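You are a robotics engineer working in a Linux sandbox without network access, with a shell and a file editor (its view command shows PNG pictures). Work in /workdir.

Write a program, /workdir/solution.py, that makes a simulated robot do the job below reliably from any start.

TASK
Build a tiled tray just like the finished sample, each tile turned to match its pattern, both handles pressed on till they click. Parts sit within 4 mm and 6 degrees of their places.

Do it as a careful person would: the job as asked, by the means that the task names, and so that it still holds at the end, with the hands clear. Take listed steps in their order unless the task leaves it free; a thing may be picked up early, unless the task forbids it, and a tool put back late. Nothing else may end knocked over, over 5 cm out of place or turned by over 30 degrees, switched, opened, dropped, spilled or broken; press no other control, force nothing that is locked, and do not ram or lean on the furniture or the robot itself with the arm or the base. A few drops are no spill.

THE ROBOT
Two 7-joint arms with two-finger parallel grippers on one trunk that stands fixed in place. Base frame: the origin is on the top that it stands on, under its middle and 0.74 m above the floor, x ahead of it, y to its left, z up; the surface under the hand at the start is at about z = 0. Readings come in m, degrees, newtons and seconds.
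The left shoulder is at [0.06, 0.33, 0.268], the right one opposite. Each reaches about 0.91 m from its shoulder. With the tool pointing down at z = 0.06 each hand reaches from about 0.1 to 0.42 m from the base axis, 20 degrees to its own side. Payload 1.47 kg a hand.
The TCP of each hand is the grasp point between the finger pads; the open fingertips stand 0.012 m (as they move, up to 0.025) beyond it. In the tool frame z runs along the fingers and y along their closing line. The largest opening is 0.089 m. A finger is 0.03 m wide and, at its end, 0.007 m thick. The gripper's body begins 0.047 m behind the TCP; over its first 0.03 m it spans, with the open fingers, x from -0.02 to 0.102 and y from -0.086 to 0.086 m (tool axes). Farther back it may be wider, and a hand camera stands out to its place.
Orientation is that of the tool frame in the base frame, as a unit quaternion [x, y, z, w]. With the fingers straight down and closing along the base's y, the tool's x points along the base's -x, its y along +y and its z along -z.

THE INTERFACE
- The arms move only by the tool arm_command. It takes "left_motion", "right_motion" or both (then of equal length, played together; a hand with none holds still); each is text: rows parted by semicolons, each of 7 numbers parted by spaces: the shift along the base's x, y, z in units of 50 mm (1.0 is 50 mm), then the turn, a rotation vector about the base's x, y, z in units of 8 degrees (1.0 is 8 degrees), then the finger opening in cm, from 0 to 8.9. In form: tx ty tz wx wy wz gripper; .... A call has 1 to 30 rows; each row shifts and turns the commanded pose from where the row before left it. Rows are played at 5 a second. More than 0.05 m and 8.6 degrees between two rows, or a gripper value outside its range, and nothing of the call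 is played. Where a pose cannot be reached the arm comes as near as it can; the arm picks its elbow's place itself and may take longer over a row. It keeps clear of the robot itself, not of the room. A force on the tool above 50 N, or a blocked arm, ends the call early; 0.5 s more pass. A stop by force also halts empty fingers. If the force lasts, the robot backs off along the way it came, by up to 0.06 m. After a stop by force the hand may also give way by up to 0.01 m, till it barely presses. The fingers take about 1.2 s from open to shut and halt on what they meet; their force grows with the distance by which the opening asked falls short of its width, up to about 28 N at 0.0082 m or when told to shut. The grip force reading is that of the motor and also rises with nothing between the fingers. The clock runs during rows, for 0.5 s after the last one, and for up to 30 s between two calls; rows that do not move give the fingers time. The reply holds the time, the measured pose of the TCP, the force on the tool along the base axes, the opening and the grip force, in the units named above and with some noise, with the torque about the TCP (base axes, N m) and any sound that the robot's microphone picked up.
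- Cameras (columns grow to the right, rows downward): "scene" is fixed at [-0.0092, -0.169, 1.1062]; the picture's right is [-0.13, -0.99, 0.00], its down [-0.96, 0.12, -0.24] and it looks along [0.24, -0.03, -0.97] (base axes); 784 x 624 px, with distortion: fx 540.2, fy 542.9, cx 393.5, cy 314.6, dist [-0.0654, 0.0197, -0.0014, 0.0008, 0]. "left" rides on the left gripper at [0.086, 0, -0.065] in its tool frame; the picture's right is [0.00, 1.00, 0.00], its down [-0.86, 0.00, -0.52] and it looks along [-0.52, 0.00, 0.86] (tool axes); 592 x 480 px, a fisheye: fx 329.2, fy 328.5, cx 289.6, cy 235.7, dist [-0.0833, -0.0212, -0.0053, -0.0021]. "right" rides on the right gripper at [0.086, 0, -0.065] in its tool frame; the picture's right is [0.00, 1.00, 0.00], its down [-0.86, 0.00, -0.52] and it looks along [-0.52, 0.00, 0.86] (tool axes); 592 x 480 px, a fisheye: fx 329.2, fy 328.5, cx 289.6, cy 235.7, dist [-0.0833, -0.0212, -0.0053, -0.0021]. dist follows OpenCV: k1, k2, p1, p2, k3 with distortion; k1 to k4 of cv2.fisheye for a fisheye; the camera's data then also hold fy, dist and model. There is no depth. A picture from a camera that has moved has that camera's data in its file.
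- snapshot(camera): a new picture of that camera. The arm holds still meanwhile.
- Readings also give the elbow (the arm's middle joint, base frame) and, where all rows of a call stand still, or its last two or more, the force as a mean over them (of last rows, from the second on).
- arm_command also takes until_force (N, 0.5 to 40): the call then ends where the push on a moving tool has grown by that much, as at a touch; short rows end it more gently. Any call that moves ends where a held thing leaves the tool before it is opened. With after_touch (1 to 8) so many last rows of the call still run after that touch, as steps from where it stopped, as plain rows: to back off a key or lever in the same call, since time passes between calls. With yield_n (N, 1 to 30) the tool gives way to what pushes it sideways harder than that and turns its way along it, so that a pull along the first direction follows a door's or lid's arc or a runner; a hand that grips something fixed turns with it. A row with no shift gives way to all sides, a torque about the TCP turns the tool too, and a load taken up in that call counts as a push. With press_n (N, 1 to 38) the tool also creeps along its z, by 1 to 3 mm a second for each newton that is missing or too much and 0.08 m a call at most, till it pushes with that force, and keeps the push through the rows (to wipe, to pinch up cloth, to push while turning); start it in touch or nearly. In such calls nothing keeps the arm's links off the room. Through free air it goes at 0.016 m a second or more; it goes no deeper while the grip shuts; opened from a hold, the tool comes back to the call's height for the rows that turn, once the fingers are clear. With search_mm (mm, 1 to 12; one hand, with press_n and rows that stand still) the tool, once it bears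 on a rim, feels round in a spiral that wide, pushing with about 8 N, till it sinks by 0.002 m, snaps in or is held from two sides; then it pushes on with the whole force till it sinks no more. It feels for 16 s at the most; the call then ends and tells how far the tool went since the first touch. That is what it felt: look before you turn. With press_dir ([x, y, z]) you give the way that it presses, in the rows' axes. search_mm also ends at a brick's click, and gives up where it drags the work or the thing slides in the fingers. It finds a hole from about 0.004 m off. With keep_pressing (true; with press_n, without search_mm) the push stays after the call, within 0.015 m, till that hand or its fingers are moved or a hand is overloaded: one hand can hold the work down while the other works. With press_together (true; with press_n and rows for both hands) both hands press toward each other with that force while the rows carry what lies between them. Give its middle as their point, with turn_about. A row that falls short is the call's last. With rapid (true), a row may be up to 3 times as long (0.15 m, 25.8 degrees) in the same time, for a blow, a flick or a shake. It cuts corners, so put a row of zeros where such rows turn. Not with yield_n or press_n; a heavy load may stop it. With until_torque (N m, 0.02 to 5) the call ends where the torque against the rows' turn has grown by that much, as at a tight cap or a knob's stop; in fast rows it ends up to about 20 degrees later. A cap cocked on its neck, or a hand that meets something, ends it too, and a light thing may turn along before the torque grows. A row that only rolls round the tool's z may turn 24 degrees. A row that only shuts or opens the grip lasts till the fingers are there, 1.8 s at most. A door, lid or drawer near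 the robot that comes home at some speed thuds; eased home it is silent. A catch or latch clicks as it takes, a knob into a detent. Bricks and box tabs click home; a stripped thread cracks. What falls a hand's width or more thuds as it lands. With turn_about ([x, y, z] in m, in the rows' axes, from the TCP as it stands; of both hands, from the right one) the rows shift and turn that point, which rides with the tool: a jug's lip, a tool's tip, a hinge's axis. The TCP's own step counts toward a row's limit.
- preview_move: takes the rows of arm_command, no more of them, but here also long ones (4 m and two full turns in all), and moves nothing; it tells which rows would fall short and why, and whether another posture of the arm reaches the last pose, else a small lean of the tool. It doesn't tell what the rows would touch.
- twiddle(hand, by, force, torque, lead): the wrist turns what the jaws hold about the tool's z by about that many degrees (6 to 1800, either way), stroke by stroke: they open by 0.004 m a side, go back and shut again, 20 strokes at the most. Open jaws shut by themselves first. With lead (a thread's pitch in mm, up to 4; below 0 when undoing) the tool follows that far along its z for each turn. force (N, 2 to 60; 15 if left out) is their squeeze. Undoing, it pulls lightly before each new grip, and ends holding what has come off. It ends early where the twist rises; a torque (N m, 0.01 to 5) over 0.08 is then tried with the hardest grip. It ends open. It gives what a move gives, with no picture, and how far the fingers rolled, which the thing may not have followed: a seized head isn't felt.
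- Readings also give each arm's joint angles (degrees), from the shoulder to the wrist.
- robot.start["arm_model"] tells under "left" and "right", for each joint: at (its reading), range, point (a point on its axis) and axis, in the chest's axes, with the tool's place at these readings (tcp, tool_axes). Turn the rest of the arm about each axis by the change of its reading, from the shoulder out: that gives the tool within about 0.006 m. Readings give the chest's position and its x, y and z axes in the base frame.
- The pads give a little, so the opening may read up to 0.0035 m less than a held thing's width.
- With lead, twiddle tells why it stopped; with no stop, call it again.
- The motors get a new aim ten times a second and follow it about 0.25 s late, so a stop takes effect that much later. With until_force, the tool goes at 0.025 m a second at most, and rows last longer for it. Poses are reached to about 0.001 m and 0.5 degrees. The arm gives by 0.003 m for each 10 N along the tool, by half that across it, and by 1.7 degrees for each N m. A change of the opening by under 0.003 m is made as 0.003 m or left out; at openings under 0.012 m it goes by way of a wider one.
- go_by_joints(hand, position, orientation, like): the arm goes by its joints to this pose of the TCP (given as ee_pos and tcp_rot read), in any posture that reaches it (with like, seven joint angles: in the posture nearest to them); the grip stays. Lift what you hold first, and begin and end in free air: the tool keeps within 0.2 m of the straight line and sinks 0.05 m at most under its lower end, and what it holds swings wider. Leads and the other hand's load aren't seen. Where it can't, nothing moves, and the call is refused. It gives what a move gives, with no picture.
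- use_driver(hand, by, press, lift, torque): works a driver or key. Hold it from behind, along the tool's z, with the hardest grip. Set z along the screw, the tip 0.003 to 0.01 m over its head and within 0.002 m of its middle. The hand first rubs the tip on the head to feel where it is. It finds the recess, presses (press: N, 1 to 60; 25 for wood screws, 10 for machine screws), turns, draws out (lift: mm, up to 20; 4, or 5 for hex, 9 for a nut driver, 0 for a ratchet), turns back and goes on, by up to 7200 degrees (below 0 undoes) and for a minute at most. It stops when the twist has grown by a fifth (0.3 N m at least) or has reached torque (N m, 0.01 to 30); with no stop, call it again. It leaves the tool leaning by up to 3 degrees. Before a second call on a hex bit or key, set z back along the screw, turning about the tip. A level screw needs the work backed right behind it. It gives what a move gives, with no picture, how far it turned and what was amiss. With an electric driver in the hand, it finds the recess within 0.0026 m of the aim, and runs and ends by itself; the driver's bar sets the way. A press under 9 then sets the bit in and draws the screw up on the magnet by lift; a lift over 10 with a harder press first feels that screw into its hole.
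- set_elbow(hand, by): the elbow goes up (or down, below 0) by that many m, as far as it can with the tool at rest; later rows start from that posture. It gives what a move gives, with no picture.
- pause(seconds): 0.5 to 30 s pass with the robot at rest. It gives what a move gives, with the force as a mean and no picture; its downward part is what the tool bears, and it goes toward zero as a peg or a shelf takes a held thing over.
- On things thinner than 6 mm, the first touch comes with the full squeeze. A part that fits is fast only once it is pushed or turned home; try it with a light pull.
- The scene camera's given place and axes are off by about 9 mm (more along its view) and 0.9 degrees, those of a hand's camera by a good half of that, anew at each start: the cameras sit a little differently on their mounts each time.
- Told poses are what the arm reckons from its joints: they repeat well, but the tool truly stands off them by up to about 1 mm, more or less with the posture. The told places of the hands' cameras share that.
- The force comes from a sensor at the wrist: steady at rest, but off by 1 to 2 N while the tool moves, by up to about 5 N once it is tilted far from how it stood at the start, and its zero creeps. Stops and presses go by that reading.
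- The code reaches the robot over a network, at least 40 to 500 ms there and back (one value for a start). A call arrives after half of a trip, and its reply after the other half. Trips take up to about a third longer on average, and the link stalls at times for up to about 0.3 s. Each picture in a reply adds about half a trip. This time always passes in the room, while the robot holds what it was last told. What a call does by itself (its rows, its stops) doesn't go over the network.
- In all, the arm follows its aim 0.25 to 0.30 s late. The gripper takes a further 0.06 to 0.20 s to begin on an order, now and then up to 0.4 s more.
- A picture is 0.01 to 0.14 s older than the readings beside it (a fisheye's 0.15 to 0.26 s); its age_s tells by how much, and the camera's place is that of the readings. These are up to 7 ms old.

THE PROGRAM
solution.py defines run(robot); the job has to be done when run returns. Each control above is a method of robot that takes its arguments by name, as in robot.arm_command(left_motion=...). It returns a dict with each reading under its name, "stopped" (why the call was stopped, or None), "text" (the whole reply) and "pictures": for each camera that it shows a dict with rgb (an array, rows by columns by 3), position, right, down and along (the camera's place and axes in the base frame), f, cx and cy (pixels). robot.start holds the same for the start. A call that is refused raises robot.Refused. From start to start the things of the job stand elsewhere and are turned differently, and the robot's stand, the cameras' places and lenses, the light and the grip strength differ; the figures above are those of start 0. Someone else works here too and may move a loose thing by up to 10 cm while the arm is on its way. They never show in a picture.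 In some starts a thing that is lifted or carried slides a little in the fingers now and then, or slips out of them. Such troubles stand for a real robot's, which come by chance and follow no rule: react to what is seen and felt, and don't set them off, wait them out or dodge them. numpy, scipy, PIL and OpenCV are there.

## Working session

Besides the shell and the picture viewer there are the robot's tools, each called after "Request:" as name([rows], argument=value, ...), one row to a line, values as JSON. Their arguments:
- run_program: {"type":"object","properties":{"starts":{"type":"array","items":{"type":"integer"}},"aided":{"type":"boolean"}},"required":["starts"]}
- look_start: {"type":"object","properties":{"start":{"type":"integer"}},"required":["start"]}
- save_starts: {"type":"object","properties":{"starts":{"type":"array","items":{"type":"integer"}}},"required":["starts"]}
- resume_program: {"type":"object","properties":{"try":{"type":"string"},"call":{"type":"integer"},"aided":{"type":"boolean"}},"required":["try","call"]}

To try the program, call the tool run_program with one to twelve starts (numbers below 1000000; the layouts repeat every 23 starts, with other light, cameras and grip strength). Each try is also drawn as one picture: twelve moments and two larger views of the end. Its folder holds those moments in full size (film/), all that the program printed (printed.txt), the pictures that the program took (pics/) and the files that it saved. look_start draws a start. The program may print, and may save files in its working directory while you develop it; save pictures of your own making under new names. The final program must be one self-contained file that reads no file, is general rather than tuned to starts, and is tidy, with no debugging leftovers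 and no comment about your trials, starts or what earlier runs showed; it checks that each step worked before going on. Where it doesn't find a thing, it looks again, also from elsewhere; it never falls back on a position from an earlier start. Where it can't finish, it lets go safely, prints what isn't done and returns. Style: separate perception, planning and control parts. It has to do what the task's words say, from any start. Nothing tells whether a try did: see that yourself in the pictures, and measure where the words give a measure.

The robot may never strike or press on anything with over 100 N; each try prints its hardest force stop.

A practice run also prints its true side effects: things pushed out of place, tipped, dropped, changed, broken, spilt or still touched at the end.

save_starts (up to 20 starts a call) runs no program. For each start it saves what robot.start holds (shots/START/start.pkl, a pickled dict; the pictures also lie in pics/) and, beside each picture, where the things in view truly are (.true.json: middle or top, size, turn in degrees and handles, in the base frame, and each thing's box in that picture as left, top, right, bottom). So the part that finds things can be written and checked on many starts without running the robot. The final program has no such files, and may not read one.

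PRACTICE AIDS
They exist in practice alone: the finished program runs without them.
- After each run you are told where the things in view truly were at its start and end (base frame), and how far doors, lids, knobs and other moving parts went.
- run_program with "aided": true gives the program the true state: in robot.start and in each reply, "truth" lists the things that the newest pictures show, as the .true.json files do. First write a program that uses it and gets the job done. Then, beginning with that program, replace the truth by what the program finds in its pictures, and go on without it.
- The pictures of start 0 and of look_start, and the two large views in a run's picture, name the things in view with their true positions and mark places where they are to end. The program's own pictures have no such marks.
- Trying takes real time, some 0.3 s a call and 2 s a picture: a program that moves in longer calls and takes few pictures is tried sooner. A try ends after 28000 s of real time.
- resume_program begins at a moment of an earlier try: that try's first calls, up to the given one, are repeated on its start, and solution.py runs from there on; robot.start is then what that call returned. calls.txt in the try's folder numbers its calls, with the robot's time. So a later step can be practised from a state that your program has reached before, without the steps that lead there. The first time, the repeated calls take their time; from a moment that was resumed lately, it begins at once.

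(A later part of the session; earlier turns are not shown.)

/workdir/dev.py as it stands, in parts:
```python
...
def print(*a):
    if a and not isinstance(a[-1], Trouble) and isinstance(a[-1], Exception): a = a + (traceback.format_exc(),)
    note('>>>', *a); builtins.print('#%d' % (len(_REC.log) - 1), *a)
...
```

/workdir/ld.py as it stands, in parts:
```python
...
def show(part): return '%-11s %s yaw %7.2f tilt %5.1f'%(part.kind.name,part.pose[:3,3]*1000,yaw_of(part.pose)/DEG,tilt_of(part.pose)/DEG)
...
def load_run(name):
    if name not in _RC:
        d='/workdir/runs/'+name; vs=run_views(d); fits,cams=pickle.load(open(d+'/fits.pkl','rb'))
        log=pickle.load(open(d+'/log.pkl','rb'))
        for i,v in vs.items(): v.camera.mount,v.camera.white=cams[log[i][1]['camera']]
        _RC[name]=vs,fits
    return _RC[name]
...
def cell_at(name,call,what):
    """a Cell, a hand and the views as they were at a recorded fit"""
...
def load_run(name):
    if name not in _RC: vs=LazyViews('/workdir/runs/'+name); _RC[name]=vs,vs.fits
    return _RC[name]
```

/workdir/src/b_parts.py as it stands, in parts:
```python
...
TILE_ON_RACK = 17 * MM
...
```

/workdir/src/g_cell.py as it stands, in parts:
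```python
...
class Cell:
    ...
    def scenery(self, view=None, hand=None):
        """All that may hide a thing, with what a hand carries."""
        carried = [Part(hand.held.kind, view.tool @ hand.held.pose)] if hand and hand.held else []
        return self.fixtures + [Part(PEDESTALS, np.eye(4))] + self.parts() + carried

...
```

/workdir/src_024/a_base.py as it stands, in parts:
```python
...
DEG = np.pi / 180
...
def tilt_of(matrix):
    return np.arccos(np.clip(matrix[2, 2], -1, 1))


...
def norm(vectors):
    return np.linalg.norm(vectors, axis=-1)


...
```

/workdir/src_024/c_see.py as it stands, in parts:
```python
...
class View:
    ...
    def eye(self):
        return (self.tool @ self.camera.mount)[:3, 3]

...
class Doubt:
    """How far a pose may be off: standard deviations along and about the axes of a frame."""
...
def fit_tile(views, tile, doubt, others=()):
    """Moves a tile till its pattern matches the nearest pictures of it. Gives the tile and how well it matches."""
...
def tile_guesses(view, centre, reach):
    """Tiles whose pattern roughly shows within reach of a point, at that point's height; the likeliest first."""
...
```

View /workdir/view/a.jpg

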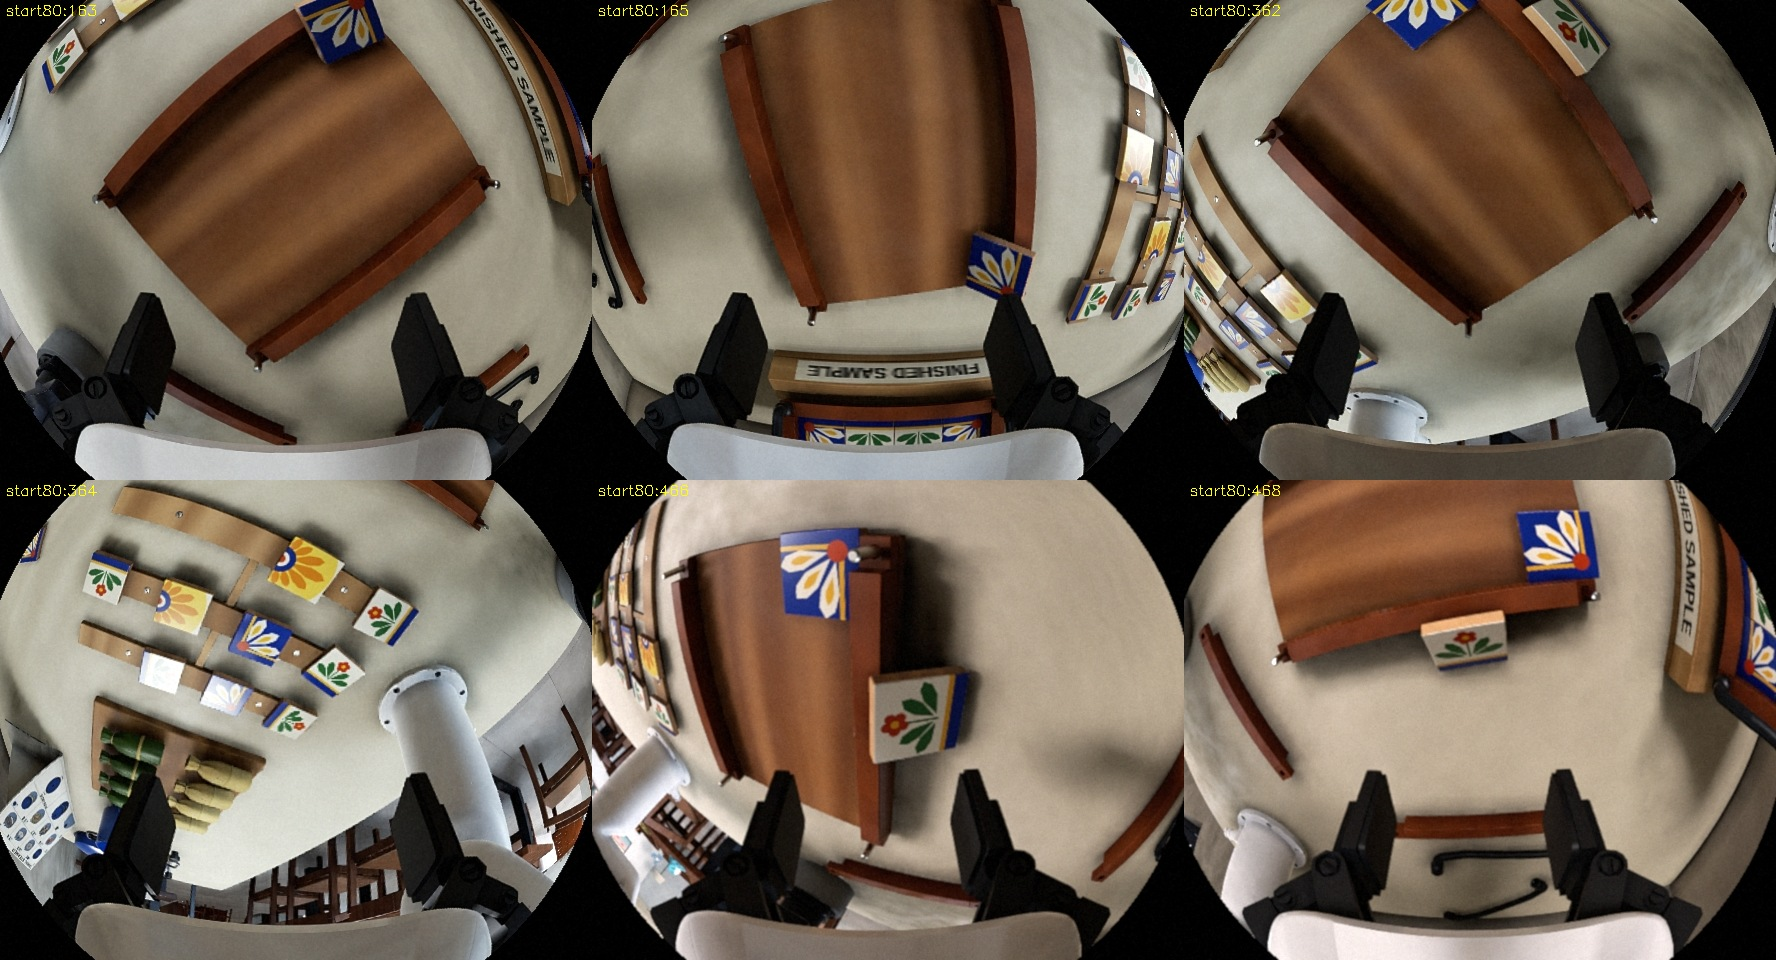

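```bash
cd /workdir && cat > t100.py <<'EOF'
exec(open('/workdir/ld.py').read())
vs,fits=load_run('026_start80'); calls=[c for n,c,f in fits if n=='take_stock' and 160<c<645]; print(calls)
W=Doubt((5,5,6),(15,15,10))
for call in calls[int(sys.argv[1])::2]:
  c,h,views=cell_at('026_start80',call,'take_stock')
  if 245<call<360: continue
  spot=np.array((.389,.124) if call<250 else (.356,-.062))
  t=time.time(); oth=[o for o in c.scenery() if o.kind not in TILES]
  for k,view in enumerate(views):
    if norm(view.eye[:2]-spot)>.3: continue
    for g in tile_guesses(view,np.append(spot,TILE_ON_RACK),.035):
        r0,m0=fit_tile([view],g,Doubt((5,5,4),(3,3,10)),oth)
        r1,m1=fit_tile([view],g,W,oth); r2,m2=fit_tile([view],r1,W,oth); r3,m3=fit_tile(views,r2,W,oth)
        print(call,k,g.kind.name[:4],'old %.2f t%.0f | %.2f t%.0f %.2f t%.0f | %.2f'%(m0,tilt_of(r0.pose)/DEG,m1,tilt_of(r1.pose)/DEG,m2,tilt_of(r2.pose)/DEG,m3),show(r3)[11:],flush=True)
EOF
timeout 200 python t100.py 0 > o1.txt 2>&1 & timeout 200 python t100.py 1 > o2.txt 2>&1; wait; cat o1.txt o2.txt | sort -n | cut -c1-150
```

```text
[181, 201, 221, 241, 288, 343, 379, 399, 420, 441, 461, 491, 511, 531, 551, 571, 597, 618, 639]
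[181, 201, 221, 241, 288, 343, 379, 399, 420, 441, 461, 491, 511, 531, 551, 571, 597, 618, 639]
181 0 corn old 0.57 t4 | 0.00 t0 0.00 t0 | 0.47  [389.28 125.05  26.82] yaw   -5.32 tilt  39.2
181 0 flow old 0.10 t0 | 0.11 t4 0.12 t9 | 0.23  [377.04  90.36  14.56] yaw   90.42 tilt  18.2
181 1 bord old 0.20 t0 | 0.21 t3 0.22 t5 | 0.21  [398.97  96.51  16.76] yaw  139.12 tilt   7.6
181 1 corn old 0.51 t5 | 0.00 t0 0.00 t0 | 0.75  [388.72 122.63  30.63] yaw    2.12 tilt  42.9
181 1 flow old 0.14 t0 | 0.12 t5 0.12 t8 | 0.26  [384.21  91.77  14.85] yaw  105.43 tilt  19.1
181 1 flow old 0.21 t0 | 0.21 t1 0.24 t3 | 0.22  [358.92  98.38  17.04] yaw   42.02 tilt  15.8
181 2 bord old 0.00 t0 | 0.00 t0 0.00 t0 | 0.05  [360.49 127.09  17.57] yaw -148.00 tilt   7.1
181 4 bord old 0.16 t0 | 0.15 t6 0.14 t11 | 0.15  [401.91 102.22  15.82] yaw  143.62 tilt  20.0
181 4 corn old 0.74 t7 | 0.00 t0 0.00 t0 | 0.47  [389.28 125.05  26.82] yaw   -5.32 tilt  39.2
181 4 flow old 0.16 t0 | 0.15 t5 0.21 t2 | 0.25  [382.57  95.01  18.68] yaw   97.22 tilt  10.9
181 4 flow old 0.17 t0 | 0.17 t2 0.18 t1 | 0.19  [363.51 100.99  18.09] yaw   49.15 tilt   6.3
181 5 corn old 0.78 t4 | 0.70 t39 0.91 t43 | 0.93  [388.66 123.04  30.33] yaw    1.51 tilt  42.4
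181 5 flow old 0.24 t0 | 0.25 t11 0.30 t20 | 0.28  [370.39  91.85  20.06] yaw   78.94 tilt  15.0
181 6 corn old 0.00 t0 | 0.00 t0 0.00 t0 | 0.15  [385.31 135.89  17.07] yaw    4.67 tilt   8.0
201 0 bord old 0.14 t0 | 0.15 t6 0.16 t9 | 0.18  [403.75 100.25  13.96] yaw  145.52 tilt  16.7
201 0 corn old 0.61 t5 | 0.00 t0 0.00 t0 | 0.78  [389.64 124.55  28.77] yaw    0.72 tilt  37.8
201 0 flow old 0.06 t0 | 0.05 t10 0.09 t15 | 0.32  [373.37  94.29  13.7 ] yaw   75.41 tilt  17.9
201 1 bord old 0.20 t0 | 0.21 t2 0.22 t6 | 0.21  [399.03  96.95  18.63] yaw  135.62 tilt   9.1
201 1 corn old 0.51 t6 | 0.87 t40 0.94 t42 | 0.95  [388.39 122.84  31.05] yaw    1.69 tilt  42.2
201 2 bord old 0.00 t0 | 0.00 t0 0.00 t0 | -0.07  [392.55 154.37  16.92] yaw  -95.60 tilt   0.5
201 2 bord old 0.00 t0 | 0.00 t0 0.00 t0 | 0.06  [395.56 142.89  18.33] yaw  123.61 tilt   3.0
201 2 bord old 0.00 t0 | 0.00 t0 0.00 t0 | 0.08  [404.52  92.72  14.03] yaw -123.73 tilt  16.2
201 4 bord old 0.00 t0 | 0.00 t0 0.00 t0 | 0.02  [395.74 153.21  19.59] yaw  -84.08 tilt   5.8
201 4 bord old 0.00 t0 | 0.00 t0 0.00 t0 | 0.04  [381.48 150.38  17.43] yaw  -79.49 tilt   1.7
201 4 flow old 0.20 t0 | 0.18 t2 0.25 t2 | 0.31  [379.4   94.49  20.32] yaw   90.07 tilt   4.8
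201 4 flow old 0.30 t0 | 0.30 t3 0.29 t5 | 0.23  [362.73 101.01  13.71] yaw   42.56 tilt   9.8
201 5 bord old 0.08 t0 | 0.07 t0 0.08 t3 | 0.16  [388.1  158.21  17.58] yaw  -87.87 tilt   2.8
201 5 corn old 0.45 t1 | 0.92 t42 0.93 t42 | 0.95  [388.4  122.84  30.97] yaw    1.64 tilt  42.2
201 5 flow old 0.25 t0 | 0.24 t2 0.25 t3 | 0.28  [373.24  95.26  20.35] yaw   75.53 tilt   3.0
201 5 flow old 0.32 t0 | 0.32 t2 0.32 t2 | 0.33  [387.83  95.99  20.55] yaw  109.41 tilt   7.4
201 6 bord old 0.00 t0 | 0.00 t0 0.00 t0 | 0.06  [381.44 154.59  17.03] yaw   77.85 tilt   0.4
201 6 corn old 0.00 t0 | 0.00 t0 0.00 t0 | 0.81  [389.49 124.74  30.25] yaw    0.38 tilt  40.7
201 6 flow old 0.00 t0 | 0.00 t0 0.00 t0 | -0.03  [381.04  88.58  17.23] yaw   56.60 tilt   6.2
221 0 bord old 0.15 t0 | 0.15 t5 0.16 t7 | 0.20  [401.69  98.01  14.38] yaw  145.71 tilt  16.7
221 0 corn old 0.74 t5 | 0.00 t0 0.00 t0 | 0.83  [389.36 125.36  30.9 ] yaw    0.52 tilt  41.2
221 0 flow old 0.05 t0 | 0.05 t9 0.13 t13 | 0.21  [372.27  92.38  19.69] yaw   72.12 tilt  19.4
221 1 corn old 0.27 t1 | 0.60 t39 0.92 t42 | 0.95  [388.43 123.01  30.52] yaw    1.66 tilt  42.1
221 1 flow old 0.21 t0 | 0.18 t5 0.20 t7 | 0.20  [374.52  95.27  17.35] yaw   78.78 tilt  13.6
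221 1 flow old 0.22 t0 | 0.24 t6 0.24 t8 | 0.25  [389.54  96.53  20.9 ] yaw  113.59 tilt  12.2
221 2 bord old 0.00 t0 | 0.00 t0 0.00 t0 | -0.01  [395.43 139.32  16.99] yaw -147.18 tilt   1.1
221 4 bord old 0.00 t0 | 0.00 t0 0.00 t0 | 0.09  [409.09 127.75  19.63] yaw   94.98 tilt  17.6
221 4 bord old 0.09 t0 | 0.10 t2 0.08 t5 | 0.15  [395.32  90.81  20.69] yaw  139.77 tilt   4.7
221 4 flow old 0.19 t0 | 0.18 t11 0.21 t18 | 0.24  [379.51  91.02  12.75] yaw   95.15 tilt  20.8
221 4 flow old 0.22 t1 | 0.22 t10 0.24 t16 | 0.31  [359.94  98.25  13.94] yaw   43.12 tilt  27.9
221 5 bord old 0.18 t0 | 0.18 t6 0.17 t9 | 0.20  [399.92  99.32  18.63] yaw  138.72 tilt  15.1
221 5 corn old 0.77 t8 | 0.87 t29 0.90 t30 | 0.90  [388.28 122.96  30.44] yaw  -12.32 tilt  30.4
221 5 flow old 0.07 t0 | 0.06 t5 0.13 t7 | 0.20  [373.1   91.8   18.86] yaw   76.73 tilt   9.9
221 6 bord old 0.00 t0 | 0.00 t0 0.00 t0 | -0.01  [383.52 108.63  13.35] yaw  127.03 tilt   5.1
241 0 bord old 0.16 t0 | 0.16 t5 0.16 t8 | 0.19  [404.32 102.21  14.08] yaw  143.27 tilt  17.8
241 0 corn old 0.64 t5 | 0.00 t0 0.00 t0 | 0.71  [388.1  124.98  28.42] yaw    0.13 tilt  36.0
241 0 flow old 0.09 t0 | 0.10 t7 0.12 t15 | 0.20  [378.32  91.21  19.4 ] yaw   87.04 tilt  18.2
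241 1 bord old 0.16 t1 | 0.17 t4 0.18 t6 | 0.19  [399.56  97.55  17.66] yaw  137.02 tilt   8.0
241 1 corn old 0.28 t3 | 0.90 t42 0.93 t42 | 0.95  [388.72 123.14  30.39] yaw    1.52 tilt  42.0
241 1 flow old 0.13 t0 | 0.12 t6 0.13 t11 | 0.15  [379.25  93.71  11.56] yaw   74.88 tilt  10.1
241 3 bord old 0.00 t0 | 0.00 t0 0.00 t0 | -0.04  [378.76  91.14  15.95] yaw  169.35 tilt  10.2
241 3 bord old 0.00 t0 | 0.00 t0 0.00 t0 | 0.02  [422.07 120.03  17.23] yaw    7.61 tilt  37.3
241 4 bord old 0.20 t0 | 0.19 t6 0.17 t10 | 0.19  [404.18 102.39  14.13] yaw  144.70 tilt  18.0
241 4 corn old 0.75 t8 | 0.00 t0 0.00 t0 | 0.85  [387.7  125.36  30.49] yaw    1.62 tilt  41.3
241 4 flow old 0.15 t0 | 0.16 t4 0.18 t8 | 0.17  [381.65  91.29  18.65] yaw   96.34 tilt  12.1
241 4 flow old 0.18 t0 | 0.18 t4 0.18 t5 | 0.23  [363.94 100.98  17.69] yaw   47.44 tilt  18.2
241 5 bord old 0.14 t0 | 0.09 t4 0.06 t8 | 0.11  [401.56 105.88  12.81] yaw  151.89 tilt  24.5
241 5 corn old 0.90 t14 | 0.91 t19 0.92 t19 | 0.94  [388.68 123.09  30.33] yaw    1.42 tilt  42.0
241 5 flow old 0.28 t1 | 0.31 t6 0.28 t11 | 0.27  [380.89  93.27  15.26] yaw  107.03 tilt  13.8
379 5 corn old 0.05 t0 | 0.06 t4 0.07 t5 | 0.07  [355.35 -48.67  19.85] yaw   36.24 tilt  10.2
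379 6 bord old 0.05 t0 | 0.04 t12 0.07 t21 | 0.06  [374.87 -78.3   22.3 ] yaw  101.20 tilt  21.2
379 6 bord old 0.06 t1 | 0.11 t22 0.10 t27 | 0.13  [362.1  -78.53  13.51] yaw  106.54 tilt  29.8
379 6 bord old 0.61 t3 | 0.91 t40 0.92 t40 | 0.91  [355.38 -60.15  23.1 ] yaw  -80.58 tilt  39.9
379 7 bord old 0.76 t18 | 0.90 t40 0.91 t40 | 0.90  [355.28 -60.26  22.94] yaw  -80.20 tilt  39.9
379 9 bord old 0.08 t1 | 0.16 t34 0.15 t39 | 0.17  [353.9  -79.7   17.56] yaw   97.18 tilt  31.3
379 9 bord old 0.42 t3 | 0.91 t39 0.92 t39 | 0.90  [355.28 -60.26  22.94] yaw  -80.20 tilt  39.9
379 9 corn old 0.32 t1 | 0.32 t10 0.31 t16 | 0.31  [352.13 -41.78  20.04] yaw   69.51 tilt  17.0
399 0 corn old 0.00 t0 | 0.00 t0 0.00 t0 | 0.07  [365.7  -50.73  22.96] yaw   27.36 tilt   8.7
399 4 bord old 0.00 t0 | 0.00 t0 0.00 t0 | 0.06  [320.61 -61.92  18.32] yaw   32.55 tilt   4.2
399 4 bord old 0.00 t0 | 0.00 t0 0.00 t0 | 0.07  [331.71 -73.55  18.48] yaw   39.66 tilt   9.6
399 5 bord old 0.18 t1 | 0.91 t40 0.91 t41 | 0.95  [355.14 -60.54  22.57] yaw  -80.09 tilt  39.8
399 6 bord old 0.01 t0 | 0.01 t10 0.01 t12 | 0.13  [367.93 -81.43  18.69] yaw  103.47 tilt   8.7
399 6 bord old 0.01 t1 | 0.02 t8 0.02 t9 | 0.06  [359.11 -82.87  14.08] yaw   99.73 tilt  11.1
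399 6 bord old 0.91 t14 | 0.94 t24 0.93 t25 | 0.93  [357.56 -63.4   30.06] yaw  -73.02 tilt  24.8
399 9 bord old 0.00 t0 | 0.00 t0 0.00 t0 | -0.05  [385.89 -52.36  22.55] yaw  107.73 tilt  13.5
399 9 bord old 0.00 t0 | 0.00 t0 0.00 t0 | 0.02  [365.08 -64.21  16.67] yaw  122.75 tilt   9.8
399 9 bord old 0.00 t0 | 0.00 t0 0.00 t0 | 0.14  [344.2  -74.96  17.64] yaw  105.94 tilt  13.9
420 4 bord old 0.21 t0 | 0.00 t0 0.00 t0 | 0.10  [320.65 -51.19  15.28] yaw   99.52 tilt   7.5
420 6 bord old -0.02 t0 | -0.01 t4 -0.04 t4 | 0.02  [358.34 -82.47  15.42] yaw   98.75 tilt   4.7
420 6 bord old 0.59 t2 | 0.00 t0 0.00 t0 | 0.83  [352.17 -59.1    9.23] yaw  -79.98 tilt  27.9
420 9 bord old 0.37 t2 | 0.95 t40 0.95 t40 | 0.94  [355.27 -60.16  22.95] yaw  -80.04 tilt  39.9
420 9 corn old 0.30 t1 | 0.30 t12 0.29 t19 | 0.23  [354.82 -42.08  21.68] yaw   70.10 tilt  30.2
441 1 bord old 0.00 t0 | 0.00 t0 0.00 t0 | 0.10  [356.07 -64.77  16.63] yaw  -80.36 tilt   3.0
441 6 bord old 0.10 t1 | 0.12 t11 0.11 t14 | 0.15  [362.5  -80.4   14.32] yaw  103.64 tilt  14.3
441 6 bord old 0.21 t0 | 0.22 t6 0.22 t8 | 0.20  [374.22 -68.8   22.  ] yaw   36.86 tilt  18.7
441 6 bord old 0.71 t6 | 0.86 t39 0.93 t40 | 0.92  [355.54 -60.09  22.66] yaw  -80.06 tilt  39.7
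441 9 bord old 0.02 t0 | 0.04 t14 0.05 t24 | 0.10  [343.48 -84.23  19.46] yaw  100.56 tilt  16.1
441 9 bord old 0.07 t1 | 0.12 t25 0.12 t29 | 0.16  [354.18 -81.18  16.05] yaw   98.78 tilt  16.8
441 9 bord old 0.64 t4 | 0.92 t40 0.93 t40 | 0.93  [355.51 -60.77  22.2 ] yaw  -80.59 tilt  38.9
441 9 corn old 0.27 t1 | 0.29 t14 0.23 t20 | 0.22  [351.2  -43.19  23.01] yaw   64.27 tilt  15.3
461 0 corn old 0.11 t0 | 0.11 t4 0.11 t7 | 0.09  [364.06 -47.2   20.56] yaw   17.93 tilt  16.8
461 5 bord old 0.00 t0 | 0.00 t0 0.00 t0 | 0.08  [371.71 -80.37  17.11] yaw  103.53 tilt   0.4
461 5 bord old 0.69 t1 | 0.96 t40 0.96 t40 | 0.96  [355.12 -60.79  21.99] yaw  -80.13 tilt  39.8
461 6 bord old 0.02 t1 | 0.02 t6 -0.00 t8 | 0.08  [360.38 -84.62  14.66] yaw   99.55 tilt  18.5
461 6 bord old 0.92 t21 | 0.94 t29 0.96 t40 | 0.96  [355.12 -60.8   21.98] yaw  -80.13 tilt  39.6
461 8 bord old 0.00 t0 | 0.00 t0 0.00 t0 | 0.13  [344.28 -89.06  20.81] yaw   71.29 tilt   7.8
461 9 bord old 0.15 t0 | 0.16 t9 0.14 t35 | 0.20  [353.28 -80.89  14.91] yaw   93.10 tilt  34.0
461 9 bord old 0.21 t3 | 0.92 t40 0.92 t40 | 0.96  [355.12 -60.82  22.  ] yaw  -80.14 tilt  39.6
491 0 corn old 0.00 t0 | 0.00 t0 0.00 t0 | 0.10  [345.96 -52.23  17.31] yaw   79.19 tilt   3.4
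491 0 corn old 0.00 t0 | 0.00 t0 0.00 t0 | 0.12  [361.64 -49.35  18.93] yaw   34.18 tilt   5.1
491 6 bord old 0.03 t0 | 0.10 t28 0.14 t41 | 0.14  [361.28 -78.64  15.09] yaw  106.08 tilt  31.9
491 6 bord old 0.21 t0 | 0.21 t6 0.22 t9 | 0.23  [371.38 -68.07  19.65] yaw   36.79 tilt   9.3
491 6 bord old 0.37 t2 | 0.92 t40 0.92 t40 | 0.92  [355.09 -60.5   22.16] yaw  -80.12 tilt  39.9
491 9 bord old 0.07 t1 | 0.14 t25 0.13 t30 | 0.11  [353.74 -80.2   13.65] yaw   88.43 tilt  34.7
491 9 bord old 0.66 t4 | 0.85 t39 0.93 t40 | 0.92  [355.1 -60.5  22.1] yaw  -80.02 tilt  39.1
491 9 corn old 0.15 t1 | 0.09 t10 0.05 t13 | 0.06  [349.46 -44.32  14.79] yaw   81.56 tilt  15.3
511 2 bord old 0.00 t0 | 0.00 t0 0.00 t0 | -0.00  [355.14 -99.06  17.97] yaw -164.11 tilt   3.3
511 2 bord old 0.00 t0 | 0.00 t0 0.00 t0 | -0.02  [370.53 -37.65  17.37] yaw -156.16 tilt   4.8
511 2 bord old 0.00 t0 | 0.00 t0 0.00 t0 | 0.04  [372.52 -56.25  14.16] yaw -178.05 tilt   7.7
511 2 bord old 0.00 t0 | 0.00 t0 0.00 t0 | 0.08  [379.85 -77.05  16.43] yaw -165.10 tilt   7.2
511 3 bord old 0.00 t0 | 0.00 t0 0.00 t0 | 0.11  [327.35 -77.48  13.23] yaw  168.24 tilt  15.7
511 4 bord old 0.00 t0 | 0.00 t0 0.00 t0 | -0.03  [358.23 -33.66  16.94] yaw -145.37 tilt   0.5
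511 4 bord old 0.00 t0 | 0.00 t0 0.00 t0 | 0.05  [385.33 -71.4   17.85] yaw -142.23 tilt   3.6
511 5 bord old 0.04 t1 | 0.20 t26 0.91 t40 | 0.95  [355.03 -60.52  22.14] yaw  -80.20 tilt  39.8
511 5 bord old 0.21 t0 | 0.21 t2 0.21 t4 | 0.09  [361.88 -80.89  14.7 ] yaw  100.27 tilt   5.8
511 6 bord old 0.02 t1 | 0.04 t10 0.03 t11 | 0.06  [359.69 -81.62  15.47] yaw   99.81 tilt   6.5
511 6 bord old 0.92 t14 | 0.94 t21 0.93 t21 | 0.93  [356.96 -62.89  28.8 ] yaw  -73.69 tilt  21.5
511 9 bord old 0.45 t1 | 0.93 t40 0.94 t40 | 0.95  [355.03 -60.52  22.15] yaw  -80.19 tilt  39.8
511 9 corn old 0.32 t1 | 0.05 t14 0.12 t23 | 0.12  [352.19 -38.47  14.9 ] yaw   75.83 tilt  24.2
531 6 bord old 0.02 t0 | 0.02 t3 0.02 t4 | 0.07  [359.7  -80.81  12.58] yaw  101.09 tilt   5.4
531 6 bord old 0.78 t10 | 0.87 t40 0.96 t40 | 0.95  [355.55 -60.34  22.53] yaw  -80.53 tilt  39.5
531 9 bord old -0.01 t0 | -0.02 t7 -0.03 t11 | 0.01  [341.06 -86.12  19.59] yaw   96.25 tilt   5.2
531 9 bord old 0.02 t0 | 0.07 t19 0.06 t23 | 0.06  [354.89 -81.08  13.98] yaw   96.98 tilt  11.4
531 9 bord old 0.60 t3 | 0.93 t40 0.95 t40 | 0.95  [355.57 -60.35  22.56] yaw  -80.49 tilt  39.2
531 9 corn old 0.00 t0 | 0.00 t0 0.00 t0 | -0.20  [351.82 -37.7   18.39] yaw   77.69 tilt   3.5
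551 4 corn old 0.08 t0 | 0.08 t3 0.09 t6 | 0.13  [344.5  -50.64  19.94] yaw   83.06 tilt   1.6
551 4 corn old 0.09 t0 | 0.09 t2 0.09 t5 | 0.10  [360.82 -47.    22.48] yaw   27.80 tilt   4.6
551 5 bord old 0.13 t1 | 0.32 t27 0.90 t40 | 0.89  [355.21 -60.83  22.21] yaw  -80.61 tilt  39.9
551 5 bord old 0.17 t0 | 0.17 t2 0.17 t4 | 0.17  [361.42 -79.18  12.42] yaw   99.49 tilt  12.0
551 6 bord old 0.07 t0 | 0.07 t3 0.07 t4 | 0.05  [360.18 -83.94  20.58] yaw   95.58 tilt  12.5
551 6 bord old 0.93 t18 | 0.94 t25 0.95 t25 | 0.82  [355.39 -60.93  22.47] yaw  -79.95 tilt  38.2
551 9 bord old 0.03 t0 | 0.05 t13 0.08 t25 | 0.08  [343.46 -84.73  22.04] yaw   98.27 tilt  21.9
551 9 bord old 0.10 t1 | 0.14 t27 0.12 t31 | 0.14  [356.24 -78.09  17.71] yaw   96.40 tilt  53.4
551 9 bord old 0.56 t4 | 0.92 t40 0.92 t40 | 0.89  [355.22 -60.84  22.21] yaw  -80.62 tilt  39.9
551 9 corn old 0.28 t1 | 0.29 t9 0.30 t17 | 0.28  [352.38 -41.98  20.29] yaw   67.95 tilt  13.7
571 0 bord old 0.00 t0 | 0.00 t0 0.00 t0 | 0.17  [356.94 -66.49  18.03] yaw  -79.17 tilt  20.7
571 6 bord old 0.00 t0 | 0.00 t0 0.00 t0 | 0.05  [332.13 -77.23  16.33] yaw   69.94 tilt   5.7
571 6 bord old 0.00 t0 | 0.00 t0 0.00 t0 | 0.16  [335.74 -58.36  18.  ] yaw -105.63 tilt   6.9
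571 6 bord old 0.01 t0 | 0.03 t14 0.02 t22 | 0.04  [360.2  -79.79  15.91] yaw   99.42 tilt  27.8
571 6 bord old 0.86 t7 | 0.89 t18 0.93 t20 | 0.93  [355.41 -60.59  26.07] yaw  -77.72 tilt  19.5
571 9 bord old -0.00 t0 | -0.00 t5 0.02 t6 | 0.03  [342.66 -86.26  19.57] yaw   97.18 tilt   5.8
571 9 bord old 0.12 t1 | 0.15 t30 0.12 t34 | 0.13  [355.19 -79.27  11.56] yaw   92.79 tilt  33.5
571 9 bord old 0.25 t3 | 0.93 t40 0.93 t40 | 0.94  [355.23 -60.45  22.59] yaw  -79.69 tilt  39.6
571 9 corn old 0.00 t0 | 0.00 t0 0.00 t0 | 0.00  [354.41 -39.7   17.  ] yaw   67.50 tilt   0.0
597 3 bord old 0.00 t0 | 0.00 t0 0.00 t0 | 0.07  [329.31 -58.39  16.75] yaw  166.20 tilt   5.8
597 5 bord old 0.17 t0 | 0.14 t12 0.07 t42 | 0.16  [358.18 -80.23  12.51] yaw  100.95 tilt  37.6
597 5 bord old 0.18 t1 | 0.61 t37 0.90 t40 | 0.93  [355.17 -60.73  22.02] yaw  -80.22 tilt  39.5
597 6 bord old 0.07 t1 | 0.08 t6 0.06 t7 | 0.07  [360.86 -82.44  12.01] yaw   99.65 tilt  14.9
597 6 bord old 0.93 t19 | 0.94 t28 0.95 t38 | 0.95  [355.05 -60.92  22.05] yaw  -80.07 tilt  37.4
597 9 bord old 0.05 t0 | 0.05 t12 0.07 t17 | 0.06  [349.07 -84.5   17.85] yaw   98.28 tilt   8.0
597 9 bord old 0.09 t1 | 0.10 t18 0.10 t22 | 0.11  [356.57 -81.84  14.91] yaw   98.86 tilt  10.8
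597 9 bord old 0.69 t4 | 0.88 t39 0.93 t40 | 0.94  [355.14 -60.77  21.99] yaw  -80.17 tilt  39.4
597 9 corn old 0.30 t1 | 0.29 t5 0.31 t14 | 0.23  [350.8  -42.83  21.71] yaw   66.36 tilt  16.0
618 0 bord old 0.00 t0 | 0.00 t0 0.00 t0 | -0.01  [372.05 -88.02  16.65] yaw -136.34 tilt   2.5
618 0 bord old 0.00 t0 | 0.00 t0 0.00 t0 | -0.04  [355.02 -64.13  15.46] yaw  -83.58 tilt   7.1
618 1 corn old 0.09 t0 | 0.09 t3 0.09 t4 | 0.10  [363.08 -49.14  16.6 ] yaw   37.11 tilt   7.1
618 6 bord old 0.03 t0 | 0.05 t10 0.07 t14 | 0.09  [363.06 -80.32  13.23] yaw  101.74 tilt  10.0
618 6 bord old 0.67 t7 | 0.90 t40 0.95 t40 | 0.95  [355.21 -60.52  22.59] yaw  -80.20 tilt  40.2
618 9 bord old 0.02 t0 | 0.02 t4 0.03 t15 | 0.02  [348.89 -83.69  19.28] yaw   99.04 tilt  13.6
618 9 bord old 0.50 t2 | 0.93 t40 0.94 t40 | 0.95  [355.2  -60.52  22.6 ] yaw  -80.21 tilt  40.1
618 9 corn old 0.31 t1 | 0.07 t12 0.00 t16 | -0.00  [354.05 -44.66  14.75] yaw   70.92 tilt  16.2
639 1 corn old 0.00 t0 | 0.00 t0 0.00 t0 | 0.03  [347.93 -52.08  19.83] yaw   67.65 tilt   6.1
639 1 corn old 0.00 t0 | 0.00 t0 0.00 t0 | 0.07  [361.72 -50.55  18.51] yaw   26.94 tilt   6.6
639 3 bord old 0.00 t0 | 0.00 t0 0.00 t0 | 0.05  [351.28 -92.4   17.09] yaw   -5.72 tilt   7.4
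639 4 bord old 0.00 t0 | 0.00 t0 0.00 t0 | 0.05  [371.64 -46.99  16.47] yaw -149.35 tilt  10.6
639 4 bord old 0.00 t0 | 0.00 t0 0.00 t0 | 0.06  [385.49 -55.6   14.88] yaw -133.21 tilt   2.9
639 6 bord old 0.00 t0 | 0.00 t3 -0.00 t5 | 0.08  [358.78 -81.74  13.01] yaw  100.07 tilt   6.0
639 6 bord old 0.90 t15 | 0.93 t26 0.93 t26 | 0.81  [355.25 -62.27  24.83] yaw  -79.21 tilt  32.0
639 9 bord old 0.01 t0 | 0.03 t9 0.02 t14 | 0.09  [337.76 -85.54  18.12] yaw   89.34 tilt   5.4
639 9 bord old 0.04 t1 | 0.09 t18 0.09 t21 | 0.09  [354.86 -80.29  11.92] yaw   96.57 tilt  17.7
639 9 bord old 0.55 t3 | 0.95 t40 0.95 t40 | 0.96  [354.85 -60.8   22.87] yaw  -80.10 tilt  39.2
639 9 corn old 0.00 t0 | 0.00 t0 0.00 t0 | 0.00  [353.03 -38.47  17.  ] yaw   78.75 tilt   0.0
```

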